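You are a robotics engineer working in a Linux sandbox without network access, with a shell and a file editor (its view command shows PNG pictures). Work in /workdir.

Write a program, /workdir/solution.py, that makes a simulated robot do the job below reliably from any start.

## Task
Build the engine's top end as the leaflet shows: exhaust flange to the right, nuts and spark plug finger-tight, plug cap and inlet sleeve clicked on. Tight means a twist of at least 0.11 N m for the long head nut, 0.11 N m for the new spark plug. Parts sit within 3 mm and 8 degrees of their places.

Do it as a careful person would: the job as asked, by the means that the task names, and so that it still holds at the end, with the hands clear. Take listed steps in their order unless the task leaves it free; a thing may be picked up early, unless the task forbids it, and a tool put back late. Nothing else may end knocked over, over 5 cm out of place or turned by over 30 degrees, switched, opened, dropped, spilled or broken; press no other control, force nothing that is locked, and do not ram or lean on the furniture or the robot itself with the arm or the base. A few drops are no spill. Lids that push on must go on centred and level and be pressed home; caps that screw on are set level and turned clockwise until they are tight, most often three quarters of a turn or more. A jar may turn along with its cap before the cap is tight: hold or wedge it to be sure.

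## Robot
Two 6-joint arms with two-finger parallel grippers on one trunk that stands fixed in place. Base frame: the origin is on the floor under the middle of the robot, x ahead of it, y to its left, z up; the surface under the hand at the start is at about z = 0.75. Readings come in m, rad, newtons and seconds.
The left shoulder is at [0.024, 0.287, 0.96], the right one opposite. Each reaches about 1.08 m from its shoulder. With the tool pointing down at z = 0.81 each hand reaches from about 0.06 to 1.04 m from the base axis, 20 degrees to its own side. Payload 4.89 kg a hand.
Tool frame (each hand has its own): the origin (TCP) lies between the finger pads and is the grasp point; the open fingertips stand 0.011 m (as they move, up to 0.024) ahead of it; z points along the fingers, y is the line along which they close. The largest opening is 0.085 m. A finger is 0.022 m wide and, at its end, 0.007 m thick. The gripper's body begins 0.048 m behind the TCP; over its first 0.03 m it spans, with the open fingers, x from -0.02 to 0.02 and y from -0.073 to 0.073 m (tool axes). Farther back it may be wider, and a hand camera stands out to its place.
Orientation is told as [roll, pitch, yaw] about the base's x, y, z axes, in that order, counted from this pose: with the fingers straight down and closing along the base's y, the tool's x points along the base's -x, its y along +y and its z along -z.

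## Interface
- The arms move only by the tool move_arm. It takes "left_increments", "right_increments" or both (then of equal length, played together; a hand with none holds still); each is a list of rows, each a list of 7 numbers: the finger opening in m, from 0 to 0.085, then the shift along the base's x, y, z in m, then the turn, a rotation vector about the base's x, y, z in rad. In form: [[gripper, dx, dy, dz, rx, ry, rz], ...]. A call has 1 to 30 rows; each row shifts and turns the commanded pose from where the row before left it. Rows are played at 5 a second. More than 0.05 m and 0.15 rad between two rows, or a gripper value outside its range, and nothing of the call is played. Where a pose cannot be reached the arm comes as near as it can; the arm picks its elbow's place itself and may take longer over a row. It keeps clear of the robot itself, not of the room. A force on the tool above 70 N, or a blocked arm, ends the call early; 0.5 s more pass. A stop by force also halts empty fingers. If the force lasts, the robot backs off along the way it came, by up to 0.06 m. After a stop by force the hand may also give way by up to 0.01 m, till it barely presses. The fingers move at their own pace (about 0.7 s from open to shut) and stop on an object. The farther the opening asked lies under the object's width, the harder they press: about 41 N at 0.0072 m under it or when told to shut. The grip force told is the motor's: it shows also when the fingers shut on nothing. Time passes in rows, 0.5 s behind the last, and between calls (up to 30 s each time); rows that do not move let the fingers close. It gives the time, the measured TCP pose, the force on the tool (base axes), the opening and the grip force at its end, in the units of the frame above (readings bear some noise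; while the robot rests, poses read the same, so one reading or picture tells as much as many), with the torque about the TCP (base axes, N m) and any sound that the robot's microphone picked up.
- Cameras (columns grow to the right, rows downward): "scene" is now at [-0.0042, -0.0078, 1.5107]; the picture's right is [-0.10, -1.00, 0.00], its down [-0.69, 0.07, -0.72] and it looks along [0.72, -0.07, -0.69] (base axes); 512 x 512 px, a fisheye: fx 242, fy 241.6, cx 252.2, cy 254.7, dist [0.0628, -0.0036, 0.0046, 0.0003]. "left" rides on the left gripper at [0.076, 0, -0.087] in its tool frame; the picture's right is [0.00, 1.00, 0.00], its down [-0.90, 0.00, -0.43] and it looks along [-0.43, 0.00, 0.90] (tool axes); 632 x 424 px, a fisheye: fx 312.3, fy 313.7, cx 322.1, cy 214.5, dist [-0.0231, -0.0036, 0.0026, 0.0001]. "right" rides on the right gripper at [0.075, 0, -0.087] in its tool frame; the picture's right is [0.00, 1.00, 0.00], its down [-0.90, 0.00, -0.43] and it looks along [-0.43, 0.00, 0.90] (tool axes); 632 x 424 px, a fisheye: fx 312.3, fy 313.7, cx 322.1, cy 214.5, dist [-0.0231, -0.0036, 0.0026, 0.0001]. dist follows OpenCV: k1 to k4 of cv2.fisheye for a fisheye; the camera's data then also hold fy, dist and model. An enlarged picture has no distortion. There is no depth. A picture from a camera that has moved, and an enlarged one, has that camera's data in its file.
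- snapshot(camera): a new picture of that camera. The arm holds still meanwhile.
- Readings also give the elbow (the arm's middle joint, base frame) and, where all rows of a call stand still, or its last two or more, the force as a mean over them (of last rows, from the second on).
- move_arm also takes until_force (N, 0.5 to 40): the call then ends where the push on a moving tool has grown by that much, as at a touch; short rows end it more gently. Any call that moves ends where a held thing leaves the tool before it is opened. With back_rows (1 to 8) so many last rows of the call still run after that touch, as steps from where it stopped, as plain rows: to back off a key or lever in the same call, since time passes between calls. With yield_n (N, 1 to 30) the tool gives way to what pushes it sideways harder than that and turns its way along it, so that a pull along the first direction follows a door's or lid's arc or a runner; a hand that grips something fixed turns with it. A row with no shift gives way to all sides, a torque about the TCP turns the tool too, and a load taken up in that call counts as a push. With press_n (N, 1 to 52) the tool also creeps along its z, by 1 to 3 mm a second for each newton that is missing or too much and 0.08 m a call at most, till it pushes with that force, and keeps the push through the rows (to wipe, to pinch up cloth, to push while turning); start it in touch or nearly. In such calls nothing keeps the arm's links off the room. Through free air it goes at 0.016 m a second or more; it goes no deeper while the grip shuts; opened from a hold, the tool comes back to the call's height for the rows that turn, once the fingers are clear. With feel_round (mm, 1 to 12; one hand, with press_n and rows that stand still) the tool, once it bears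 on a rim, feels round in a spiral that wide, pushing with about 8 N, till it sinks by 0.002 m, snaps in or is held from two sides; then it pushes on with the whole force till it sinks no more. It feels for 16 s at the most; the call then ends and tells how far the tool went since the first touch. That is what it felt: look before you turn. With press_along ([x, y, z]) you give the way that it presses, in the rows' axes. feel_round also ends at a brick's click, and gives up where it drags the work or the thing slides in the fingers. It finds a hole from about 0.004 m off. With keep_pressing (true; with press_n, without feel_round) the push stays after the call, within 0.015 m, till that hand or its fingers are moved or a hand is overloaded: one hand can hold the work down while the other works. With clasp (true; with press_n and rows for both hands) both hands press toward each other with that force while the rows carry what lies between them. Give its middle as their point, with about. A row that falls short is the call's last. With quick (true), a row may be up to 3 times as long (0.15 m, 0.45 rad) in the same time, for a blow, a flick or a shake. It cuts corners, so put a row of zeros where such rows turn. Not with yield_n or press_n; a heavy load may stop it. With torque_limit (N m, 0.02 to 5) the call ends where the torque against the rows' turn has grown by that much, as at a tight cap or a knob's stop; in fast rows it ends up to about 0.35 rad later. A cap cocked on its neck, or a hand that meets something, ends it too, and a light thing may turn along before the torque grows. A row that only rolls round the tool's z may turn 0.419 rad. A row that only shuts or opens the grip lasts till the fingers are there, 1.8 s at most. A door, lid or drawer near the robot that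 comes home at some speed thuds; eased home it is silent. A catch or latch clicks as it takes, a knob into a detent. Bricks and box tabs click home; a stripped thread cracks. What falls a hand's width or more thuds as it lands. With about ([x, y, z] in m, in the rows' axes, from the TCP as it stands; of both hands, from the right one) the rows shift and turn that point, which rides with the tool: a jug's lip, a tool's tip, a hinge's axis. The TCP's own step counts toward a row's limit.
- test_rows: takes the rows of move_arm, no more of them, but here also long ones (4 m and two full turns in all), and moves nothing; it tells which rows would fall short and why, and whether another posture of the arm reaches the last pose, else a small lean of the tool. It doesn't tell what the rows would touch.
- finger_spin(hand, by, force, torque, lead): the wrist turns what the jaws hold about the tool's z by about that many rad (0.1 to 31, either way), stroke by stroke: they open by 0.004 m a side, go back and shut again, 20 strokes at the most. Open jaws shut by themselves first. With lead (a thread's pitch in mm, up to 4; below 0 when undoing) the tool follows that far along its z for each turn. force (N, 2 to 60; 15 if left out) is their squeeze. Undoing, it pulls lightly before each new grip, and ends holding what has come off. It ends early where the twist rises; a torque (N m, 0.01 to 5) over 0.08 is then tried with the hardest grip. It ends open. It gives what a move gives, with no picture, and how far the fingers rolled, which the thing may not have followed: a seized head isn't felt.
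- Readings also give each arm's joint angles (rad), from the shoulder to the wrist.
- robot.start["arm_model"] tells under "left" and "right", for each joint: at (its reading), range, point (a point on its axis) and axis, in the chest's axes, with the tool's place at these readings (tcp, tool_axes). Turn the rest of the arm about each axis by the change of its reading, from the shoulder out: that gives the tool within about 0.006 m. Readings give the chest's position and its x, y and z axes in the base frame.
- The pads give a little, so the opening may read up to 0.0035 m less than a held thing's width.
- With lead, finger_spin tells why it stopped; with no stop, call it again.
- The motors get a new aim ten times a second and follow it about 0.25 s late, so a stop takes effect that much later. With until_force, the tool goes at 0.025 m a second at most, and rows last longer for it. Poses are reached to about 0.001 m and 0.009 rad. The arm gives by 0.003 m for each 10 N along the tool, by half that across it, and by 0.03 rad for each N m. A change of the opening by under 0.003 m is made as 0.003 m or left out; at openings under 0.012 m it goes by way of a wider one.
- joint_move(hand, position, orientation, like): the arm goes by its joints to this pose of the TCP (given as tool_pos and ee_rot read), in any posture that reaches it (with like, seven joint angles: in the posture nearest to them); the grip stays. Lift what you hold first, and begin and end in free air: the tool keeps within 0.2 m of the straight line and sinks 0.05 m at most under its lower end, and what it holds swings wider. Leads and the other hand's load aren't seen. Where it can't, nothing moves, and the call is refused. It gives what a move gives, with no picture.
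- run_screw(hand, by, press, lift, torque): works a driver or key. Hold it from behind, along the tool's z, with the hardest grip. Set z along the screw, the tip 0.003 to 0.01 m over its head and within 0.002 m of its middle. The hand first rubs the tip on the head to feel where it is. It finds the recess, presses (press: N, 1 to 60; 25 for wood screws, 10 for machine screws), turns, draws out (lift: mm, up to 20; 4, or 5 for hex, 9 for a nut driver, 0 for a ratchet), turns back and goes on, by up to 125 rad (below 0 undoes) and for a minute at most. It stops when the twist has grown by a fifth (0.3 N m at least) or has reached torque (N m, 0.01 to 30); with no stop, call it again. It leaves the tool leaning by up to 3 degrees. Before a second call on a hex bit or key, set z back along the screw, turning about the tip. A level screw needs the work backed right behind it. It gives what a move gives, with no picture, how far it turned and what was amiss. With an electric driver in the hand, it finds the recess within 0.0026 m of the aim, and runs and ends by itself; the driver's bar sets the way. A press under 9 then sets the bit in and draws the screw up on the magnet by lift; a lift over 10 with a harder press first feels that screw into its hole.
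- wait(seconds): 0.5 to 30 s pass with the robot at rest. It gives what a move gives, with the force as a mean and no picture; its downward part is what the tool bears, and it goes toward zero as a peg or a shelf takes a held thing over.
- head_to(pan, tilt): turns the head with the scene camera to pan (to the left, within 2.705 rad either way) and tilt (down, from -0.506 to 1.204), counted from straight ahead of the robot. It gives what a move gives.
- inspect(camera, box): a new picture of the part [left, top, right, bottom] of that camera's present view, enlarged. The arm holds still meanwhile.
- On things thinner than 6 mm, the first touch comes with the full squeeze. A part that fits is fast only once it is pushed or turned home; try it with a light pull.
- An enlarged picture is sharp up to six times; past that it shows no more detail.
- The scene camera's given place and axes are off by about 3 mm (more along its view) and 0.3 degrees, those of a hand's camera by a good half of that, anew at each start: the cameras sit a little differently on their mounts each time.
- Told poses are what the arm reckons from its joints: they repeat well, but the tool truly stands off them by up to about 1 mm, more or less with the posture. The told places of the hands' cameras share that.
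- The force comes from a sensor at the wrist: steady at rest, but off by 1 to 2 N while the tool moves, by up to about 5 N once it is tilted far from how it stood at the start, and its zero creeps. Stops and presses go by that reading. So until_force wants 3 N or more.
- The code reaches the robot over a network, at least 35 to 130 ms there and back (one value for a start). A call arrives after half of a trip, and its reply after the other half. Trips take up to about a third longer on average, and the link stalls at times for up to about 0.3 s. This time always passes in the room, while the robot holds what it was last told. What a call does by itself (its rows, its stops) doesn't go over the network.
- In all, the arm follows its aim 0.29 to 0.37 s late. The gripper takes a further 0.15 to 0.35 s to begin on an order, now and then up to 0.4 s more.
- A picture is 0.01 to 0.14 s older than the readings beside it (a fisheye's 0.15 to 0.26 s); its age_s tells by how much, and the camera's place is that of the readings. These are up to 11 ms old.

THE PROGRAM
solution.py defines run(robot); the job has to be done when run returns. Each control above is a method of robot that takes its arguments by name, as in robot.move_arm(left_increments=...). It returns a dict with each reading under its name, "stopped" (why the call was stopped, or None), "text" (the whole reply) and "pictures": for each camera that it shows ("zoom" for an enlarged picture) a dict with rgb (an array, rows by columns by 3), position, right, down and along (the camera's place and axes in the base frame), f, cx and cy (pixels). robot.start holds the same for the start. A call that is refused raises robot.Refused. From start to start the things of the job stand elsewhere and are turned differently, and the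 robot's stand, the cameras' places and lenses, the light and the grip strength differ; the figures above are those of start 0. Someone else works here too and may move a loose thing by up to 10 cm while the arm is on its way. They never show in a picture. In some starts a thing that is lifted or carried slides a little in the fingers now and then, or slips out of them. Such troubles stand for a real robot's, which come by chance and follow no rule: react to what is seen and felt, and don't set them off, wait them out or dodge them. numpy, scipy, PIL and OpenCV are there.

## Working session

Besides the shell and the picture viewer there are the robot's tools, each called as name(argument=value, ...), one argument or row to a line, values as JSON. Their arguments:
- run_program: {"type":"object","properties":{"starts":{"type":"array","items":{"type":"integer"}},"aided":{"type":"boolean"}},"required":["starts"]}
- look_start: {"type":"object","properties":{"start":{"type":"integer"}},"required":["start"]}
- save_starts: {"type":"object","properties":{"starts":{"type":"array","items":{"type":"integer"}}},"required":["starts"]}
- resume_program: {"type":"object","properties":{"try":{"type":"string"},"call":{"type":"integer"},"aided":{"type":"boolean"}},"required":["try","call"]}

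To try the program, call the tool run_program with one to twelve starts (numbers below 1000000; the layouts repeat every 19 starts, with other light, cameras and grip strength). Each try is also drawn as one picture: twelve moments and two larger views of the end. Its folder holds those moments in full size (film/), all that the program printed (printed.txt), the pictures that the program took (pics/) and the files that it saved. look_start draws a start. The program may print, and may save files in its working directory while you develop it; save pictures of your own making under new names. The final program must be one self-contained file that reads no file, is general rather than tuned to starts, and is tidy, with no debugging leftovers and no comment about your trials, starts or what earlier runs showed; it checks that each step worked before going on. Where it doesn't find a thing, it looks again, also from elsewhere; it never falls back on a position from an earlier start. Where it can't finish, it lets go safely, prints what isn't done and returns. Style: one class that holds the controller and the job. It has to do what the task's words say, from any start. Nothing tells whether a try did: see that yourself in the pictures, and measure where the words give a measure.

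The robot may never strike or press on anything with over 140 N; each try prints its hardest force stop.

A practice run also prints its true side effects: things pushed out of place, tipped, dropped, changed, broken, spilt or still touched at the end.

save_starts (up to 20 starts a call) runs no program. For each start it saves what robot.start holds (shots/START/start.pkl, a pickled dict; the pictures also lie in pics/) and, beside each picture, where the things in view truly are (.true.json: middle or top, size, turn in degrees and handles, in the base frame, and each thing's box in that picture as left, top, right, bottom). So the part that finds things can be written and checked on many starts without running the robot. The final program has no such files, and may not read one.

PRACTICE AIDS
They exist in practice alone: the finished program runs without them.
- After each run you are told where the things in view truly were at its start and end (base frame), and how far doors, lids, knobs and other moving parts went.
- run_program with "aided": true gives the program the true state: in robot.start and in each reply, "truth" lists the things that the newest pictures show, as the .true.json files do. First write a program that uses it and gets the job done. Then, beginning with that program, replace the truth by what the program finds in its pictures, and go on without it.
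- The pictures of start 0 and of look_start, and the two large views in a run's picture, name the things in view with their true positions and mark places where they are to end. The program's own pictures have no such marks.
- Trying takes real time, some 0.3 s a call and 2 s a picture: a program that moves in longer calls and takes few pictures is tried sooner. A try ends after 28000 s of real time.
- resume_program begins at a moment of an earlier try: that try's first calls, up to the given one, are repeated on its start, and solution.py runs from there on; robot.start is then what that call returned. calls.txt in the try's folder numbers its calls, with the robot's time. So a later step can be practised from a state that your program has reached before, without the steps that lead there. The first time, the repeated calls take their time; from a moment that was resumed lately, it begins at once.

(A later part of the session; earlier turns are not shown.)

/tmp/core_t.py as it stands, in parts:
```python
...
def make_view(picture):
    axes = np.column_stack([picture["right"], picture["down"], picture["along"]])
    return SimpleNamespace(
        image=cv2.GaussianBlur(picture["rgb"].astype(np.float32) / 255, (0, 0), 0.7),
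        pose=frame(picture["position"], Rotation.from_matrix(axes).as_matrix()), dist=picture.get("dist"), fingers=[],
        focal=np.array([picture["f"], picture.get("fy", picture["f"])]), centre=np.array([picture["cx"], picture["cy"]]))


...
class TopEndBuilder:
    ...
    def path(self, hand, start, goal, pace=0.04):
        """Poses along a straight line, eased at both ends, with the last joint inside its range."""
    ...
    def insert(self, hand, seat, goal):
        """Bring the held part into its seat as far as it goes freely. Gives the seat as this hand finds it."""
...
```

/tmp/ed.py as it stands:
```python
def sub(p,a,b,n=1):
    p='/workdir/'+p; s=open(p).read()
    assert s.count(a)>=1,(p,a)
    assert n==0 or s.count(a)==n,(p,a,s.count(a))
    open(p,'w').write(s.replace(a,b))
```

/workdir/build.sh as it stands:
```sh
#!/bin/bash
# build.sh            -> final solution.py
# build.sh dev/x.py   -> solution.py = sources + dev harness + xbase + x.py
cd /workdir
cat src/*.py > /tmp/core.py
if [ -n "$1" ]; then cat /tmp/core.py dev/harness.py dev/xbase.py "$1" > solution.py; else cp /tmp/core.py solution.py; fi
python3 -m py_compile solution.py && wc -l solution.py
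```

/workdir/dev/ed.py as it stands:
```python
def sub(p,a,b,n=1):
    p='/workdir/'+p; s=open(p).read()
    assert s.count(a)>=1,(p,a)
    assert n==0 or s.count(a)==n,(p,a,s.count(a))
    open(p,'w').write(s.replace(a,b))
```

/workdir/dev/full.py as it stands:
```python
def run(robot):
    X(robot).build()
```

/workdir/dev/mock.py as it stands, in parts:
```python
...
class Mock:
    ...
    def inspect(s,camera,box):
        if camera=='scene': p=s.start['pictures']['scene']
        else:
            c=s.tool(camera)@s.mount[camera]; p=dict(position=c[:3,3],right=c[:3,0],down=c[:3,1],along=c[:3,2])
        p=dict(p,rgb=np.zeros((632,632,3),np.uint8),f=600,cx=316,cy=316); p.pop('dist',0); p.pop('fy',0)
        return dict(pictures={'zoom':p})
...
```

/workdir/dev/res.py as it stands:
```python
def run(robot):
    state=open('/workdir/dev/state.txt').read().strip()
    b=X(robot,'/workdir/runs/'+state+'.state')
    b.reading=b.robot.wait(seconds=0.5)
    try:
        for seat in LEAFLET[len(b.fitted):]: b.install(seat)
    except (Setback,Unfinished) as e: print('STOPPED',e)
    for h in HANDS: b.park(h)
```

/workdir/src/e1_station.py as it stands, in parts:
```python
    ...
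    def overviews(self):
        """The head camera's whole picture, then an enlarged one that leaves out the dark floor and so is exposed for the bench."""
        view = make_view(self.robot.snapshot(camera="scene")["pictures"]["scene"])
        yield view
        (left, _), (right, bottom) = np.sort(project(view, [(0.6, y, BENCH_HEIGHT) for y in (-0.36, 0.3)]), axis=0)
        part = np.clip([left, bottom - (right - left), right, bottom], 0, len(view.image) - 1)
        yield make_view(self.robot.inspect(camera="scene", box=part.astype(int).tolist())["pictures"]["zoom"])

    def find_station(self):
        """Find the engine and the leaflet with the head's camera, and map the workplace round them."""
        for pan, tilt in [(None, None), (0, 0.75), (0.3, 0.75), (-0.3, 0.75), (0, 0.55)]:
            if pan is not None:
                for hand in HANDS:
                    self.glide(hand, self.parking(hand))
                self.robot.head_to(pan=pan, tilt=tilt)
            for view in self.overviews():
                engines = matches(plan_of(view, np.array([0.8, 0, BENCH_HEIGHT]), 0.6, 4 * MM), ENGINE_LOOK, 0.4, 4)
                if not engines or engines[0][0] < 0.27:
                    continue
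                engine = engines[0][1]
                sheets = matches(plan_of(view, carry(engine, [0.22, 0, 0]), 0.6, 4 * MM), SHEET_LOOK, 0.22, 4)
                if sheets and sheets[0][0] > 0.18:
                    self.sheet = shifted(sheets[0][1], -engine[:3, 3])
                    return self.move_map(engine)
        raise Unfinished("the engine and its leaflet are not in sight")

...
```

run_program(
  starts=[53,10,1014],
  aided=true,
)

```text
start 53: the program ran to its end; ended at 1 s after 2 calls; force stops 0; side effects: none; picture: runs/045_start53/film.png
truly, at the start (base frame, m): green foot gasket middle [0.805, 0.265, 0.763], turned -90.0 degrees; cylinder barrel middle [0.679, 0.091, 0.785], turned -28.0 degrees; copper head gasket middle [0.682, 0.265, 0.763], turned -90.0 degrees; cylinder head middle [0.833, 0.126, 0.765], turned -98.0 degrees; hollow dowel middle [0.686, -0.327, 0.758], turned -107.0 degrees; hollow dowel middle [0.859, -0.197, 0.758], turned 178.0 degrees; head washer middle [0.743, -0.218, 0.763], turned -90.0 degrees; head washer middle [0.65, -0.218, 0.763], turned -90.0 degrees; head washer middle [0.697, -0.218, 0.763], turned -90.0 degrees; head washer middle [0.789, -0.218, 0.763], turned -90.0 degrees; long head nut middle [0.608, -0.366, 0.756], turned 58.0 degrees; long head nut middle [0.722, -0.278, 0.756], turned 102.0 degrees; long head nut middle [0.909, -0.292, 0.756], turned -38.0 degrees; long head nut middle [0.777, -0.351, 0.756], turned 166.0 degrees; new spark plug middle [0.668, -0.506, 0.76], turned 174.0 degrees; red plug cap middle [0.723, -0.407, 0.76], turned 74.0 degrees
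truly, at the end (base frame, m): green foot gasket middle [0.805, 0.265, 0.763], turned -90.0 degrees; cylinder barrel middle [0.679, 0.091, 0.785], turned -28.0 degrees; copper head gasket middle [0.682, 0.265, 0.763], turned -90.0 degrees; cylinder head middle [0.833, 0.126, 0.765], turned -98.0 degrees; hollow dowel middle [0.686, -0.327, 0.758], turned -107.0 degrees; hollow dowel middle [0.859, -0.197, 0.758], turned 178.0 degrees; head washer middle [0.743, -0.218, 0.763], turned -90.0 degrees; head washer middle [0.65, -0.218, 0.763], turned -90.0 degrees; head washer middle [0.697, -0.218, 0.763], turned -90.0 degrees; head washer middle [0.789, -0.218, 0.763], turned -90.0 degrees; long head nut middle [0.608, -0.366, 0.756], turned 58.0 degrees; long head nut middle [0.722, -0.278, 0.756], turned 102.0 degrees; long head nut middle [0.909, -0.292, 0.756], turned -38.0 degrees; long head nut middle [0.777, -0.351, 0.756], turned 166.0 degrees; new spark plug middle [0.668, -0.506, 0.76], turned 174.0 degrees; red plug cap middle [0.723, -0.407, 0.76], turned 74.0 degrees
V 0 (512, 512, 3) [0.33, 0.16] [0.11] [ 0.78  -0.068] [ 0.776 -0.02 ] -2
V 1 (512, 512, 3) [0.45, 0.22] [0.29] [ 0.78  -0.072] [ 0.976 -0.02 ] -3

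start 10: the program ran to its end; ended at 1 s after 2 calls; force stops 0; side effects: none; picture: runs/045_start10/film.png
truly, at the start (base frame, m): green foot gasket middle [0.855, 0.215, 0.763], turned -90.0 degrees; cylinder barrel middle [0.706, 0.081, 0.785], turned 167.0 degrees; copper head gasket middle [0.732, 0.215, 0.763], turned -90.0 degrees; cylinder head middle [0.898, 0.039, 0.765], turned -95.0 degrees; hollow dowel middle [0.779, -0.549, 0.758], turned -97.0 degrees; head washer middle [0.793, -0.268, 0.763], turned -90.0 degrees; head washer middle [0.701, -0.268, 0.763], turned -90.0 degrees; head washer middle [0.747, -0.268, 0.763], turned -90.0 degrees; head washer middle [0.839, -0.268, 0.763], turned -90.0 degrees; long head nut middle [0.66, -0.193, 0.756], turned -112.0 degrees; long head nut middle [0.727, -0.227, 0.756], turned 76.0 degrees; long head nut middle [0.905, -0.261, 0.756], turned -4.0 degrees; long head nut middle [0.778, -0.329, 0.756], turned 49.0 degrees; new spark plug middle [0.682, -0.35, 0.76], turned 87.0 degrees; red plug cap middle [0.847, -0.352, 0.76], turned -24.0 degrees; inlet sleeve middle [0.71, -0.412, 0.766], turned -161.0 degrees
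truly, at the end (base frame, m): green foot gasket middle [0.855, 0.215, 0.763], turned -90.0 degrees; cylinder barrel middle [0.706, 0.081, 0.785], turned 167.0 degrees; copper head gasket middle [0.732, 0.215, 0.763], turned -90.0 degrees; cylinder head middle [0.898, 0.039, 0.765], turned -95.0 degrees; hollow dowel middle [0.779, -0.549, 0.758], turned -97.0 degrees; head washer middle [0.793, -0.268, 0.763], turned -90.0 degrees; head washer middle [0.701, -0.268, 0.763], turned -90.0 degrees; head washer middle [0.747, -0.268, 0.763], turned -90.0 degrees; head washer middle [0.839, -0.268, 0.763], turned -90.0 degrees; long head nut middle [0.66, -0.193, 0.756], turned -112.0 degrees; long head nut middle [0.727, -0.227, 0.756], turned 76.0 degrees; long head nut middle [0.905, -0.261, 0.756], turned -4.0 degrees; long head nut middle [0.778, -0.329, 0.756], turned 49.0 degrees; new spark plug middle [0.682, -0.35, 0.76], turned 87.0 degrees; red plug cap middle [0.847, -0.352, 0.76], turned -24.0 degrees; inlet sleeve middle [0.71, -0.412, 0.766], turned -161.0 degrees
V 0 (512, 512, 3) [0.49, 0.2] [0.22, 0.12] [ 0.832 -0.112] [ 1.    -0.152] -3
V 1 (512, 512, 3) [0.61, 0.28] [0.47, 0.21] [ 0.832 -0.112] [ 1.    -0.148] -3

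start 1014: the program ran to its end; ended at 1 s after 2 calls; force stops 0; side effects: none; picture: runs/045_start1014/film.png
truly, at the start (base frame, m): green foot gasket middle [0.855, 0.215, 0.763], turned -90.0 degrees; cylinder barrel middle [0.739, 0.031, 0.785], turned -81.0 degrees; copper head gasket middle [0.732, 0.215, 0.763], turned -90.0 degrees; cylinder head middle [0.89, 0.056, 0.765], turned 27.0 degrees; hollow dowel middle [0.668, -0.318, 0.758], turned -25.0 degrees; head washer middle [0.793, -0.268, 0.763], turned -90.0 degrees; head washer middle [0.701, -0.268, 0.763], turned -90.0 degrees; head washer middle [0.747, -0.268, 0.763], turned -90.0 degrees; head washer middle [0.839, -0.268, 0.763], turned -90.0 degrees; long head nut middle [0.726, -0.359, 0.756], turned 1.0 degrees; long head nut middle [0.773, -0.315, 0.756], turned -67.0 degrees; long head nut middle [0.923, -0.327, 0.756], turned 163.0 degrees; long head nut middle [0.881, -0.363, 0.756], turned -130.0 degrees; new spark plug middle [0.741, -0.451, 0.759], turned -169.0 degrees; red plug cap middle [0.939, -0.382, 0.76], turned -57.0 degrees; inlet sleeve middle [0.8, -0.484, 0.766], turned 169.0 degrees
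truly, at the end (base frame, m): green foot gasket middle [0.855, 0.215, 0.763], turned -90.0 degrees; cylinder barrel middle [0.739, 0.031, 0.785], turned -81.0 degrees; copper head gasket middle [0.732, 0.215, 0.763], turned -90.0 degrees; cylinder head middle [0.89, 0.056, 0.765], turned 27.0 degrees; hollow dowel middle [0.956, -0.238, 0.758], turned 120.0 degrees; hollow dowel middle [0.668, -0.318, 0.758], turned -25.0 degrees; head washer middle [0.793, -0.268, 0.763], turned -90.0 degrees; head washer middle [0.701, -0.268, 0.763], turned -90.0 degrees; head washer middle [0.747, -0.268, 0.763], turned -90.0 degrees; head washer middle [0.839, -0.268, 0.763], turned -90.0 degrees; long head nut middle [0.726, -0.359, 0.756], turned 1.0 degrees; long head nut middle [0.773, -0.315, 0.756], turned -67.0 degrees; long head nut middle [0.923, -0.327, 0.756], turned 163.0 degrees; long head nut middle [0.881, -0.363, 0.756], turned -130.0 degrees; new spark plug middle [0.741, -0.451, 0.759], turned -169.0 degrees; red plug cap middle [0.939, -0.382, 0.76], turned -57.0 degrees
V 0 (512, 512, 3) [0.51, 0.21] [0.29, 0.11] [ 0.824 -0.12 ] [ 1.004 -0.208] -3
V 1 (512, 512, 3) [0.53, 0.25] [0.54, 0.18] [ 0.824 -0.124] [ 1.004 -0.192] -3
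```

```bash
cd /workdir && python3 - <<'E'
import sys; sys.path.insert(0,'/workdir/dev')
from ed import sub
sub('src/e1_station.py',"The head camera's whole picture, then an enlarged one that leaves out the dark floor and so is exposed for the bench.","The head camera's pictures: an enlarged one that leaves out the dark floor and so is well exposed, and the whole.")
sub('src/e1_station.py',"        yield view\n","")
sub('src/e1_station.py','''        yield make_view(self.robot.inspect(camera="scene", box=part.astype(int).tolist())["pictures"]["zoom"])''','''        return make_view(self.robot.inspect(camera="scene", box=part.astype(int).tolist())["pictures"]["zoom"]), view''')
sub('src/e1_station.py',"engines[0][0] < 0.27","engines[0][0] < 0.3")
sub('src/e1_station.py',"sheets[0][0] > 0.18","sheets[0][0] > 0.24")
E
./build.sh dev/full.py
```

```text
2066 solution.py
```

run_program(
  starts=[53,61,62,63,64,65,66,67,68,69,70,71],
)

```text
start 53: the program ran to its end; ended at 2030 s after 665 calls; force stops 0; side effects: none; picture: runs/046_start53/film.png
truly, at the start (base frame, m): green foot gasket middle [0.805, 0.265, 0.763], turned -90.0 degrees; cylinder barrel middle [0.679, 0.091, 0.785], turned -28.0 degrees; copper head gasket middle [0.682, 0.265, 0.763], turned -90.0 degrees; cylinder head middle [0.833, 0.126, 0.765], turned -98.0 degrees; hollow dowel middle [0.686, -0.327, 0.758], turned -107.0 degrees; hollow dowel middle [0.859, -0.197, 0.758], turned 178.0 degrees; head washer middle [0.743, -0.218, 0.763], turned -90.0 degrees; head washer middle [0.65, -0.218, 0.763], turned -90.0 degrees; head washer middle [0.697, -0.218, 0.763], turned -90.0 degrees; head washer middle [0.789, -0.218, 0.763], turned -90.0 degrees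; long head nut middle [0.608, -0.366, 0.756], turned 58.0 degrees; long head nut middle [0.722, -0.278, 0.756], turned 102.0 degrees; long head nut middle [0.909, -0.292, 0.756], turned -38.0 degrees; long head nut middle [0.777, -0.351, 0.756], turned 166.0 degrees; new spark plug middle [0.668, -0.506, 0.76], turned 174.0 degrees; red plug cap middle [0.723, -0.407, 0.76], turned 74.0 degrees
truly, at the end (base frame, m): green foot gasket middle [0.775, -0.07, 0.799], turned -179.0 degrees; cylinder barrel middle [0.775, -0.077, 0.834], turned -90.0 degrees; copper head gasket middle [0.775, -0.07, 0.87], turned 0.0 degrees; cylinder head middle [0.775, -0.07, 0.886], turned -89.0 degrees; hollow dowel middle [0.742, -0.038, 0.806], turned -12.0 degrees; head washer middle [0.742, -0.038, 0.888], turned -135.0 degrees; head washer middle [0.808, -0.102, 0.888], turned -134.0 degrees; head washer middle [0.807, -0.037, 0.888], turned -44.0 degrees; head washer middle [0.743, -0.102, 0.888], turned -45.0 degrees; long head nut middle [0.808, -0.038, 0.901], turned -46.0 degrees; long head nut middle [0.742, -0.103, 0.901], turned 16.0 degrees; long head nut middle [0.742, -0.038, 0.901], turned -113.0 degrees; long head nut middle [0.807, -0.103, 0.901], turned -112.0 degrees; new spark plug middle [0.775, -0.07, 0.912], turned 24.0 degrees; red plug cap middle [0.775, -0.07, 0.942], turned -64.0 degrees; inlet sleeve middle [0.693, -0.07, 0.81], turned 171.0 degrees
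tcp [  0.5   0.2 238.2] F [ 0.3 -0.8  2.1] gap 0.0/28.3 
    fit 245_plug_engine_in q 0.52 d [-0.3  0.4 -0. ] t [-0. -0.  0.]
    fit 246_cap_fit_in_seat q 0.71 d [ 0.1  0.  -0.3] t [-0.1 -1.  -0. ]
  SEAT red plug cap (array([ 0.5,  0. , -0.3]), np.float64(1.0))
STATE n16 call 633 clock 1973.3
===== 16 inlet sleeve
    stock 247 at [  84. -396.] + -
    fit 248_sleeve_measure q 0.85 d [-0.4  1.3  0.2] t [-0. -0.  0.]
    fit 249_sleeve_measure q 0.61 d [ 0.7  0.9 -0.1] t [-0. -0. -0.]
  pick inlet sleeve right at [  83.4 -396.6   16.2] lean 7 w 35/44 cost 0.2 -> seat
    fit 250_sleeve_measure q 0.79 d [-0.6 -0.1  0.1] t [-0. -0.  0.]
1986.1 #640 r until_force=6: tcp [  79.6 -395.9   36.9] F [-0.1 -0.9 -0.9] gap 44.0/0.0 
1989.0 #642 r jaws 31.0: tcp [  79.6 -395.8   37.1] F [ 0.1 -1.  -0.5] gap 32.0/2.2 
    fit 251_engine_engine_in q 0.93 d [-0.1  0.3 -0. ] t [ 0. -0. -0.]
    fit 252_sleeve_check_grip q 0.69 d [-0.3  0.1 -0.1] t [-0.  -0.5  0. ]
2004.3 #650 r settled [-0.3  0.1  0.2]: tcp [-85.7  -0.1  92.8] part [-82.4   0.7  56.1] F [-0.4 -0.6 -2. ] gap 34.8/13.6 
2006.9 #651 r until_force=5: tcp [-85.5  -0.3  82.1] part [-82.1   0.6  45.4] F [-0.5 -0.7  0.1] gap 34.8/14.0 
    fit 253_sleeve_check_grip q 0.65 d [-0.  -0.1  0. ] t [-0.  -0.1  0. ]
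2009.0 #653 r jaws 39.8: tcp [-85.6  -0.3  81.2] part [-82.2   0.5  44.4] F [-0.2 -0.9 -1. ] gap 40.0/0.0 
    fit 254_engine_engine_in q 1.00 d [-0.9  0.3 -0.1] t [-0. -0.  0.]
    fit 255_sleeve_fit_in_seat q 0.63 d [1.  0.  0.3] t [ 0.  -0.5 -0. ]
    fit 256_sleeve_fit_in_seat q 0.62 d [ 0.3 -0.  -1.6] t [ 0.2 -0.7  0. ]
    fit 257_sleeve_fit_in_seat q 0.58 d [-0.1 -0.1 -6.6] t [-0.1 -0.9 -0. ]
  SEAT inlet sleeve (array([1.2, 0. , 0.3]), np.float64(0.5))
2018.1 #658 r until_force=4: tcp [-81.7   0.6 100.6] F [-0.3 -1.3  1. ] gap 22.8/0.0 stopped in row 9 (right hand): FORCE
2019.8 #659 r press_n=15: tcp [-81.6   0.8 100.4] F [-3.8 -2.6 15.7] gap 23.2/1.1 
2021.6 #660 r press_n=28: tcp [-82.    0.5  99.2] F [-6.1 -3.2 26.2] gap 23.6/3.4 heard: snap
2022.9 #661 r press_n=1: tcp [-81.9   0.2  99.3] F [-0.4 -1.4  1.9] gap 22.4/0.0 
    fit 258_engine_engine_in q 0.97 d [-0.9  0.4  0. ] t [ 0.  0. -0.]
    fit 259_sleeve_fit_in_seat q 0.60 d [0.3 0.1 0.1] t [-0.1 -0.5 -0. ]
    fit 260_sleeve_fit_in_seat q 0.61 d [-0.2  0.  -2.7] t [ 0.1 -0.7  0. ]
    fit 261_sleeve_fit_in_seat q 0.59 d [-1.  -0.4 -6.7] t [-0.9 -0.4  0. ]
  SEAT inlet sleeve (array([0.4, 0. , 0.1]), np.float64(0.5))
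The top end is built.

start 61: the program ran to its end; ended at 610 s after 215 calls; force stops 0; side effects: en dowel0 on the floor; picture: runs/046_start61/film.png
truly, at the start (base frame, m): green foot gasket middle [0.805, 0.215, 0.763], turned -90.0 degrees; cylinder barrel middle [0.697, 0.062, 0.785], turned -75.0 degrees; copper head gasket middle [0.683, 0.214, 0.763], turned -89.0 degrees; cylinder head middle [0.84, 0.075, 0.765], turned 1.0 degrees; hollow dowel middle [0.773, -0.449, 0.758], turned -127.0 degrees; hollow dowel middle [0.841, -0.271, 0.758], turned 63.0 degrees; head washer middle [0.743, -0.268, 0.763], turned -90.0 degrees; head washer middle [0.651, -0.268, 0.763], turned -90.0 degrees; head washer middle [0.693, -0.268, 0.763], turned -92.0 degrees; head washer middle [0.789, -0.268, 0.763], turned -90.0 degrees; long head nut middle [0.66, -0.374, 0.756], turned -165.0 degrees; long head nut middle [0.722, -0.333, 0.762], turned -82.0 degrees; long head nut middle [0.842, -0.315, 0.756], turned -44.0 degrees; long head nut middle [0.79, -0.363, 0.756], turned -98.0 degrees; new spark plug middle [0.711, -0.436, 0.76], turned -88.0 degrees; red plug cap middle [0.885, -0.395, 0.76], turned -5.0 degrees
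truly, at the end (base frame, m): green foot gasket middle [0.805, 0.215, 0.763], turned -90.0 degrees; cylinder barrel middle [0.697, 0.062, 0.785], turned -75.0 degrees; copper head gasket middle [0.683, 0.214, 0.763], turned -89.0 degrees; cylinder head middle [0.84, 0.075, 0.765], turned 1.0 degrees; hollow dowel middle [0.925, -0.757, 0.006], turned 47.0 degrees; head washer middle [0.743, -0.268, 0.763], turned -90.0 degrees; head washer middle [0.645, -0.247, 0.754], turned -115.0 degrees; head washer middle [0.693, -0.268, 0.763], turned -92.0 degrees; head washer middle [0.789, -0.268, 0.763], turned -90.0 degrees; long head nut middle [0.66, -0.374, 0.756], turned -165.0 degrees; long head nut middle [0.722, -0.333, 0.762], turned -82.0 degrees; long head nut middle [0.842, -0.315, 0.756], turned -44.0 degrees; long head nut middle [0.79, -0.363, 0.756], turned -98.0 degrees; new spark plug middle [0.712, -0.436, 0.76], turned -88.0 degrees; red plug cap middle [0.885, -0.395, 0.76], turned -5.0 degrees; inlet sleeve middle [0.826, -0.489, 0.766], turned 138.0 degrees
  56. ] part [-115.4 -163.6   33.2] F [-0.1 -1.2 -0.7] gap 14.8/0.1 
    stock 053 at [ -52. -212.] + nut[-52, -212]1.3 - washer[-124, -147]1.5 dowel[-52, -212]1.3 washer[-83, -147]1.0
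    fit 054_dowel_measure q 0.61 d [ 1.5 -0.1  0.1] t [-0.  0. -0.]
    stock 055 at [ -52. -212.] + washer[-81, -147]1.3 -
    stock 056 at [ -80. -260.] + nut[0, -242]1.5 nut[52, -202]1.2 -
    stock 057 at [ 100. -260.] + - nut[0, -242]1.5 washer[15, -148]1.5 nut[52, -202]1.2
    stock 058 at [100. -60.] + washer[14, -148]1.4 -
    stock 059 at [-80. -60.] + nut[50, -190]1.1 nut[-59, -202]1.1 -
    stock 060 at [ -81. -460.] + -
    stock 061 at [  99. -460.] + -
    stock 062 at [100. 170.] + -
    stock 063 at [100. 330.] + -
    stock 064 at [-80. 330.] + -
    stock 065 at [-80. 170.] + -
    stock 066 at [ -52. -212.] + - nut[50, -190]1.1 nut[-59, -202]1.1
    stock 067 at [-100. -210.] + nut[0, -240]1.4 -
    stock 068 at [-100. -410.] + -
    stock 069 at [ 120. -410.] + -
    stock 070 at [ 120. -210.] + - nut[0, -240]1.4 washer[15, -148]1.5
    stock 071 at [120. -10.] + washer[16, -148]1.9 -
    stock 072 at [-100.  -10.] + -
    stock 073 at [-100.  220.] + -
    stock 074 at [-100.  380.] + -
    stock 075 at [120. 380.] + -
    stock 076 at [120. 220.] + -
    stock 077 at [ -52. -212.] + nut[56, -203]1.7 -
    stock 078 at [-120. -260.] + -
    stock 079 at [-120.  -60.] + -
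    stock 080 at [140. -60.] + -
    stock 081 at [ 140. -260.] + - nut[56, -203]1.7
    stock 082 at [ 139. -460.] + -
    stock 083 at [-121. -460.] + -
    stock 084 at [-120.  170.] + -
    stock 085 at [-120.  330.] + -
    stock 086 at [140. 330.] + -
    stock 087 at [140. 170.] + -
    stock 088 at [ -52. -212.] + - washer[-31, -148]1.7 washer[-82, -148]1.3
    stock 089 at [-140. -210.] + washer[-32, -149]1.9 nut[0, -238]1.3 washer[-82, -149]1.4 dowelL[-132, -127]0.8 -
    stock 090 at [-140.  -10.] + - dowelL[-132, -127]0.8
    stock 091 at [160. -10.] + -
    stock 092 at [ 160. -210.] + -
    stock 093 at [ 160. -410.] + -
    stock 094 at [-140. -410.] + -
    stock 095 at [-140.  220.] + -
    stock 096 at [-140.  380.] + -
    stock 097 at [160. 380.] + -
    stock 098 at [160. 220.] + -
Stopped: no hollow dowel can be found.
Not done: hollow dowel, green foot gasket, cylinder barrel, copper head gasket, cylinder head, head washer, head washer, head washer, head washer, long head nut, long head nut, long head nut, long head nut, new spark plug, red plug cap, inlet sleeve.

start 62: the program ran to its end; ended at 1925 s after 630 calls; force stops 0; side effects: none; picture: runs/046_start62/film.png
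truly, at the start (base frame, m): green foot gasket middle [0.805, 0.215, 0.763], turned -90.0 degrees; cylinder barrel middle [0.69, 0.047, 0.785], turned -94.0 degrees; copper head gasket middle [0.682, 0.215, 0.763], turned -90.0 degrees; cylinder head middle [0.839, 0.05, 0.765], turned -19.0 degrees; hollow dowel middle [0.857, -0.312, 0.758], turned -47.0 degrees; hollow dowel middle [0.655, -0.514, 0.758], turned 158.0 degrees; head washer middle [0.743, -0.268, 0.763], turned -90.0 degrees; head washer middle [0.651, -0.268, 0.763], turned -90.0 degrees; head washer middle [0.697, -0.268, 0.763], turned -90.0 degrees; head washer middle [0.789, -0.268, 0.763], turned -90.0 degrees; long head nut middle [0.635, -0.188, 0.756], turned -81.0 degrees; long head nut middle [0.838, -0.402, 0.756], turned 163.0 degrees; long head nut middle [0.888, -0.209, 0.756], turned -26.0 degrees; long head nut middle [0.753, -0.362, 0.756], turned -139.0 degrees; new spark plug middle [0.629, -0.438, 0.76], turned 136.0 degrees; red plug cap middle [0.693, -0.332, 0.76], turned -167.0 degrees
truly, at the end (base frame, m): green foot gasket middle [0.775, -0.12, 0.799], turned -90.0 degrees; cylinder barrel middle [0.775, -0.127, 0.834], turned -90.0 degrees; copper head gasket middle [0.774, -0.12, 0.87], turned -90.0 degrees; cylinder head middle [0.775, -0.12, 0.886], turned 90.0 degrees; hollow dowel middle [0.743, -0.088, 0.806], turned 137.0 degrees; hollow dowel middle [0.807, -0.153, 0.806], turned 173.0 degrees; head washer middle [0.808, -0.087, 0.888], turned -45.0 degrees; head washer middle [0.743, -0.087, 0.888], turned -135.0 degrees; head washer middle [0.742, -0.153, 0.888], turned -45.0 degrees; head washer middle [0.807, -0.153, 0.888], turned -146.0 degrees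; long head nut middle [0.807, -0.088, 0.901], turned 73.0 degrees; long head nut middle [0.742, -0.088, 0.901], turned -114.0 degrees; long head nut middle [0.807, -0.153, 0.901], turned -113.0 degrees; long head nut middle [0.742, -0.153, 0.901], turned -101.0 degrees; new spark plug middle [0.775, -0.12, 0.912], turned -152.0 degrees; red plug cap middle [0.775, -0.12, 0.942], turned -114.0 degrees
 q 0.52 d [ 0.5 -0.1  0. ] t [-0.  -0.  -0.1]
    fit 249_cap_fit_in_seat q 0.75 d [ 0.  -0.  -0.2] t [ 0.  -0.7  0. ]
  SEAT red plug cap (array([ 0.3, -0. , -0.2]), np.float64(0.7))
STATE n16 call 597 clock 1861.4
===== 16 inlet sleeve
    stock 250 at [  12. -397.] + -
    fit 251_sleeve_measure q 0.85 d [-0.4 -0.2  0.2] t [-0. -0. -0.]
    fit 252_sleeve_measure q 0.60 d [ 0.8 -0.4 -0. ] t [-0. -0.  0.]
  pick inlet sleeve right at [  12.7 -397.7   16.2] lean 7 w 35/44 cost 0.2 -> seat
    fit 253_sleeve_measure q 0.78 d [-0.7 -0.2  0.2] t [-0. -0. -0.]
1873.7 #604 r until_force=6: tcp [   9.1 -398.1   37.7] F [-0.6 -0.3  0.2] gap 44.0/0.1 
1876.9 #606 r jaws 31.0: tcp [   9.1 -398.2   38.1] F [-0.6 -0.3  0.9] gap 31.6/2.6 
    fit 254_engine_engine_in q 0.90 d [ 0.7 -0.6  0. ] t [-0.  0.  0.]
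    fit 255_sleeve_check_grip q 0.72 d [-0.4 -0.8 -0.1] t [-0.  -0.5  0. ]
1890.3 #614 r settled [ 0.4 -0.   0.4]: tcp [-83.6  -1.5  93.9] part [-80.8  -0.5  56.3] F [-0.7 -0.2 -0.8] gap 34.8/13.9 
1892.0 #615 r until_force=5: tcp [-83.9  -1.4  90.3] part [-81.1  -0.4  52.7] F [-0.6 -0.1 -0.7] gap 34.8/13.9 stopped in row 6 (right hand): FORCE
1903.5 #616 r press_n=8 feel_round=3: tcp [-86.4  -1.7  82.7] part [-83.3  -0.5  45.2] F [ 0. -1.  1.] gap 34.8/13.9 the right tool went since the first touch: [-0.0021, -0.0001, -0.0004] | stopped in row 3 (right hand): it sank and bears again, or is held from two sides
    fit 256_sleeve_check_grip q 0.69 d [-0.8 -0.  -0.2] t [ 0. -0. -0.]
1905.5 #618 r jaws 39.8: tcp [-86.5  -1.7  82.7] part [-82.6  -0.3  45.4] F [-0.7 -0.2 -0.4] gap 40.0/0.1 
    fit 257_engine_engine_in q 1.00 d [-0.3 -0.4 -0.1] t [-0.  0.  0.]
    fit 258_sleeve_fit_in_seat q 0.65 d [0.5 0.1 0.1] t [ 0.1 -0.3  0. ]
    fit 259_sleeve_fit_in_seat q 0.70 d [-0.2  0.1 -1.7] t [ 0.1 -0.5  0. ]
  SEAT inlet sleeve (array([0.6, 0.1, 0.1]), np.float64(0.3))
1913.5 #623 r until_force=4: tcp [-81.2   0.3 100.8] F [-0.9 -0.3  1.2] gap 22.8/0.3 stopped in row 9 (right hand): FORCE
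1915.2 #624 r press_n=15: tcp [-81.2   0.5 100.5] F [-0.9 -1.  14.3] gap 22.8/0.9 
1916.9 #625 r press_n=28: tcp [-81.2   0.1  99.3] F [-4.8 -2.  29. ] gap 23.6/2.7 heard: snap
1918.2 #626 r press_n=1: tcp [-81.6  -0.2  99.5] F [0.8 0.  2.5] gap 22.8/0.0 
    fit 260_engine_engine_in q 0.98 d [-0.6 -0.4 -0.2] t [-0. -0. -0.]
    fit 261_sleeve_fit_in_seat q 0.68 d [ 0.3 -0.2  0.3] t [ 0.1 -0.5  0. ]
  SEAT inlet sleeve (array([ 0.4, -0.1,  0.3]), np.float64(0.5))
The top end is built.

start 63: the program ran to its end; ended at 2000 s after 656 calls; force stops 0; side effects: none; picture: runs/046_start63/film.png
truly, at the start (base frame, m): green foot gasket middle [0.805, 0.265, 0.763], turned -90.0 degrees; cylinder barrel middle [0.677, 0.128, 0.785], turned -111.0 degrees; copper head gasket middle [0.685, 0.265, 0.763], turned -92.0 degrees; cylinder head middle [0.855, 0.087, 0.765], turned -27.0 degrees; hollow dowel middle [0.809, -0.436, 0.758], turned 126.0 degrees; hollow dowel middle [0.847, -0.222, 0.758], turned -171.0 degrees; head washer middle [0.743, -0.218, 0.763], turned -90.0 degrees; head washer middle [0.651, -0.218, 0.763], turned -90.0 degrees; head washer middle [0.697, -0.218, 0.763], turned -90.0 degrees; head washer middle [0.789, -0.218, 0.763], turned -90.0 degrees; long head nut middle [0.631, -0.338, 0.756], turned -24.0 degrees; long head nut middle [0.786, -0.385, 0.756], turned -91.0 degrees; long head nut middle [0.909, -0.182, 0.756], turned -122.0 degrees; long head nut middle [0.706, -0.288, 0.756], turned -100.0 degrees; new spark plug middle [0.709, -0.447, 0.76], turned -80.0 degrees; red plug cap middle [0.864, -0.287, 0.76], turned 104.0 degrees
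truly, at the end (base frame, m): green foot gasket middle [0.775, -0.07, 0.799], turned 179.0 degrees; cylinder barrel middle [0.775, -0.077, 0.834], turned -91.0 degrees; copper head gasket middle [0.775, -0.071, 0.87], turned 180.0 degrees; cylinder head middle [0.775, -0.07, 0.886], turned 90.0 degrees; hollow dowel middle [0.743, -0.037, 0.806], turned -80.0 degrees; hollow dowel middle [0.807, -0.103, 0.806], turned 168.0 degrees; head washer middle [0.742, -0.103, 0.888], turned -47.0 degrees; head washer middle [0.807, -0.103, 0.888], turned -135.0 degrees; head washer middle [0.808, -0.038, 0.888], turned -40.0 degrees; head washer middle [0.742, -0.038, 0.888], turned -135.0 degrees; long head nut middle [0.742, -0.038, 0.901], turned 69.0 degrees; long head nut middle [0.742, -0.103, 0.901], turned -63.0 degrees; long head nut middle [0.808, -0.038, 0.901], turned -131.0 degrees; new spark plug middle [0.775, -0.07, 0.912], turned -147.0 degrees; red plug cap middle [0.775, -0.07, 0.942], turned -78.0 degrees; inlet sleeve middle [0.693, -0.07, 0.81], turned 154.0 degrees
s_n=1: tcp [  0.7   0.1 238.5] F [0.6 0.8 1.9] gap 0.0/24.7 
    fit 261_plug_engine_in q 0.57 d [ 1.1 -0.6  0. ] t [-0.  -0.   0.1]
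    fit 262_cap_fit_in_seat q 0.83 d [ 0.   0.2 -0.3] t [-0.2 -0.7 -0. ]
  SEAT red plug cap (array([ 0.3,  0.1, -0.3]), np.float64(0.7))
STATE n16 call 622 clock 1935.9
===== 16 inlet sleeve
    stock 263 at [ 149. -329.] + -
    fit 264_sleeve_measure q 0.82 d [-0.3  0.1  0.2] t [ 0. -0.  0.]
    fit 265_sleeve_measure q 0.38 d [ 0.3 -0.4 -0. ] t [0. 0. 0.]
  pick inlet sleeve right at [ 148.4 -330.8   16.2] lean 7 w 35/44 cost 0.2 -> seat
    fit 266_sleeve_measure q 0.77 d [-0.2  0.2  0.2] t [-0. -0. -0.]
1948.1 #629 r until_force=6: tcp [ 145.7 -329.8   37.6] F [0.7 0.3 1.7] gap 44.8/0.1 
1950.8 #631 r jaws 31.0: tcp [ 145.7 -329.7   38. ] F [0.9 0.5 2.2] gap 31.7/1.8 
    fit 267_engine_engine_in q 0.74 d [ 1.  -0.2  0. ] t [-0.  0.  0.]
1968.6 #639 r settled [ 0.7  0.2 -0.3]: tcp [-82.9  -0.   93.2] part [-80.6  -0.2  55.5] F [0.6 0.5 1.2] gap 34.7/14.4 
1970.5 #640 r until_force=5: tcp [-82.5  -0.1  89.3] part [-80.2  -0.3  51.6] F [1.1 0.6 0.7] gap 34.7/14.3 stopped in row 7 (right hand): FORCE
1975.7 #641 r press_n=8 feel_round=3: tcp [-85.   -0.4  82.9] part [-81.9  -0.7  45.3] F [1.  0.7 2.3] gap 34.7/13.6 the right tool went since the first touch: [-0.002, -0.0002, -0.0007] | stopped in row 3 (right hand): it sank and bears again, or is held from two sides
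    fit 268_sleeve_check_grip q 0.71 d [ 0.1  0.  -0.4] t [-0.  -0.1  0. ]
1977.7 #643 r jaws 39.7: tcp [-84.9  -0.5  82.9] part [-81.9  -0.8  45.7] F [0.9 0.2 1.1] gap 40.0/0.1 
    fit 269_engine_engine_in q 1.00 d [ 0.2 -0.4 -0. ] t [-0. -0.  0.]
    fit 270_sleeve_fit_in_seat q 0.65 d [ 0.4 -0.   0.2] t [-0.1 -0.4 -0. ]
  SEAT inlet sleeve (array([ 0.5, -0. ,  0.2]), np.float64(0.4))
1986.3 #648 r until_force=4: tcp [-82.1   0.2 100.9] F [0.3 0.6 2.4] gap 22.7/0.3 stopped in row 9 (right hand): FORCE
1988.0 #649 r press_n=15: tcp [-81.7  -0.  100.5] F [-1.4  1.3 13.9] gap 22.7/0.2 
1989.7 #650 r press_n=28: tcp [-81.6   0.1 100.2] F [-5.   0.3 27.6] gap 23.2/2.2 
1991.3 #651 r press_n=40: tcp [-82.    0.5  99.3] F [-7.9 -1.  40.5] gap 23.7/3.7 heard: snap
1992.6 #652 r press_n=1: tcp [-81.9   0.3  99.5] F [0.9 0.9 2.4] gap 22.4/0.1 
    fit 271_engine_engine_in q 1.00 d [-0.1 -0.3 -0. ] t [-0.  0.  0.]
    fit 272_sleeve_fit_in_seat q 0.68 d [0.3 0.2 0.2] t [-0.4 -0.4 -0. ]
  SEAT inlet sleeve (array([0.4, 0.1, 0.2]), np.float64(0.5))
The top end is built.

start 64: the program ran to its end; ended at 2136 s after 715 calls; force stops 0; side effects: none; picture: runs/046_start64/film.png
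truly, at the start (base frame, m): green foot gasket middle [0.855, 0.215, 0.763], turned -90.0 degrees; cylinder barrel middle [0.739, 0.031, 0.785], turned -81.0 degrees; copper head gasket middle [0.732, 0.215, 0.763], turned -90.0 degrees; cylinder head middle [0.89, 0.055, 0.765], turned 27.0 degrees; hollow dowel middle [0.667, -0.318, 0.758], turned -25.0 degrees; head washer middle [0.793, -0.268, 0.763], turned -90.0 degrees; head washer middle [0.701, -0.268, 0.763], turned -90.0 degrees; head washer middle [0.747, -0.268, 0.763], turned -90.0 degrees; head washer middle [0.839, -0.268, 0.763], turned -90.0 degrees; long head nut middle [0.726, -0.359, 0.756], turned 1.0 degrees; long head nut middle [0.773, -0.315, 0.756], turned -67.0 degrees; long head nut middle [0.923, -0.327, 0.756], turned 163.0 degrees; long head nut middle [0.88, -0.364, 0.756], turned -130.0 degrees; new spark plug middle [0.741, -0.451, 0.759], turned -169.0 degrees; red plug cap middle [0.939, -0.383, 0.76], turned -57.0 degrees; inlet sleeve middle [0.8, -0.485, 0.766], turned 168.0 degrees
truly, at the end (base frame, m): green foot gasket middle [0.825, -0.121, 0.799], turned -90.0 degrees; cylinder barrel middle [0.825, -0.127, 0.834], turned -90.0 degrees; copper head gasket middle [0.825, -0.12, 0.87], turned -91.0 degrees; cylinder head middle [0.825, -0.12, 0.886], turned -91.0 degrees; hollow dowel middle [0.857, -0.153, 0.806], turned 90.0 degrees; head washer middle [0.792, -0.152, 0.888], turned -34.0 degrees; head washer middle [0.857, -0.088, 0.888], turned -46.0 degrees; head washer middle [0.792, -0.087, 0.888], turned -136.0 degrees; long head nut middle [0.792, -0.088, 0.901], turned 169.0 degrees; long head nut middle [0.792, -0.153, 0.901], turned 74.0 degrees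; long head nut middle [0.857, -0.153, 0.901], turned 66.0 degrees; long head nut middle [0.857, -0.088, 0.901], turned -141.0 degrees; new spark plug middle [0.825, -0.12, 0.912], turned -146.0 degrees; red plug cap middle [0.825, -0.12, 0.942], turned -86.0 degrees; inlet sleeve middle [0.743, -0.12, 0.81], turned -160.0 degrees
   fit 266_cap_fit_in_seat q 0.77 d [ 0.1  0.1 -0.2] t [-0.2 -0.7 -0. ]
  SEAT red plug cap (array([ 0.4,  0. , -0.2]), np.float64(0.7))
STATE n16 call 682 clock 2069.6
===== 16 inlet sleeve
    stock 267 at [ -27. -365.] + -
    fit 268_sleeve_measure q 0.86 d [-0.7 -0.6  0.2] t [-0. -0. -0.]
    fit 269_sleeve_measure q 0.58 d [ 0.4 -0.9 -0. ] t [-0. -0.  0.]
  pick inlet sleeve right at [ -24.8 -365.4   16.2] lean 7 w 35/44 cost 0.2 -> seat
    fit 270_sleeve_measure q 0.83 d [-0.6  0.4  0.4] t [-0. -0.  0.]
2081.9 #689 r until_force=6: tcp [ -28.3 -363.9   38.9] F [ 0.3  0.2 -0.7] gap 43.9/0.1 
2084.9 #691 r : tcp [ -28.3 -363.7   38.1] F [ 0.4  0.5 -0.6] gap 31.5/2.0 stopped in row 3 (right hand): the held thing left the tool
2086.2 #692 r jaws 31.0: tcp [ -28.3 -363.7   38.1] F [ 0.2  0.1 -1.2] gap 31.5/2.6 
    fit 271_engine_engine_in q 0.97 d [ 0.9 -0.4  0. ] t [-0.  0.  0.]
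    fit 272_sleeve_check_grip q 0.73 d [0.1 0.3 0. ] t [-0.  -0.4  0. ]
2098.8 #699 r settled [ 0.1 -0.2 -0.1]: tcp [-83.9  -1.1  93.4] part [-80.9  -0.5  55.8] F [ 0.6 -0.1 -0.7] gap 34.7/15.5 
2100.6 #700 r until_force=5: tcp [-83.7  -0.9  89.7] part [-80.7  -0.3  52.1] F [ 0.6  0.4 -1.2] gap 34.7/14.9 stopped in row 6 (right hand): FORCE
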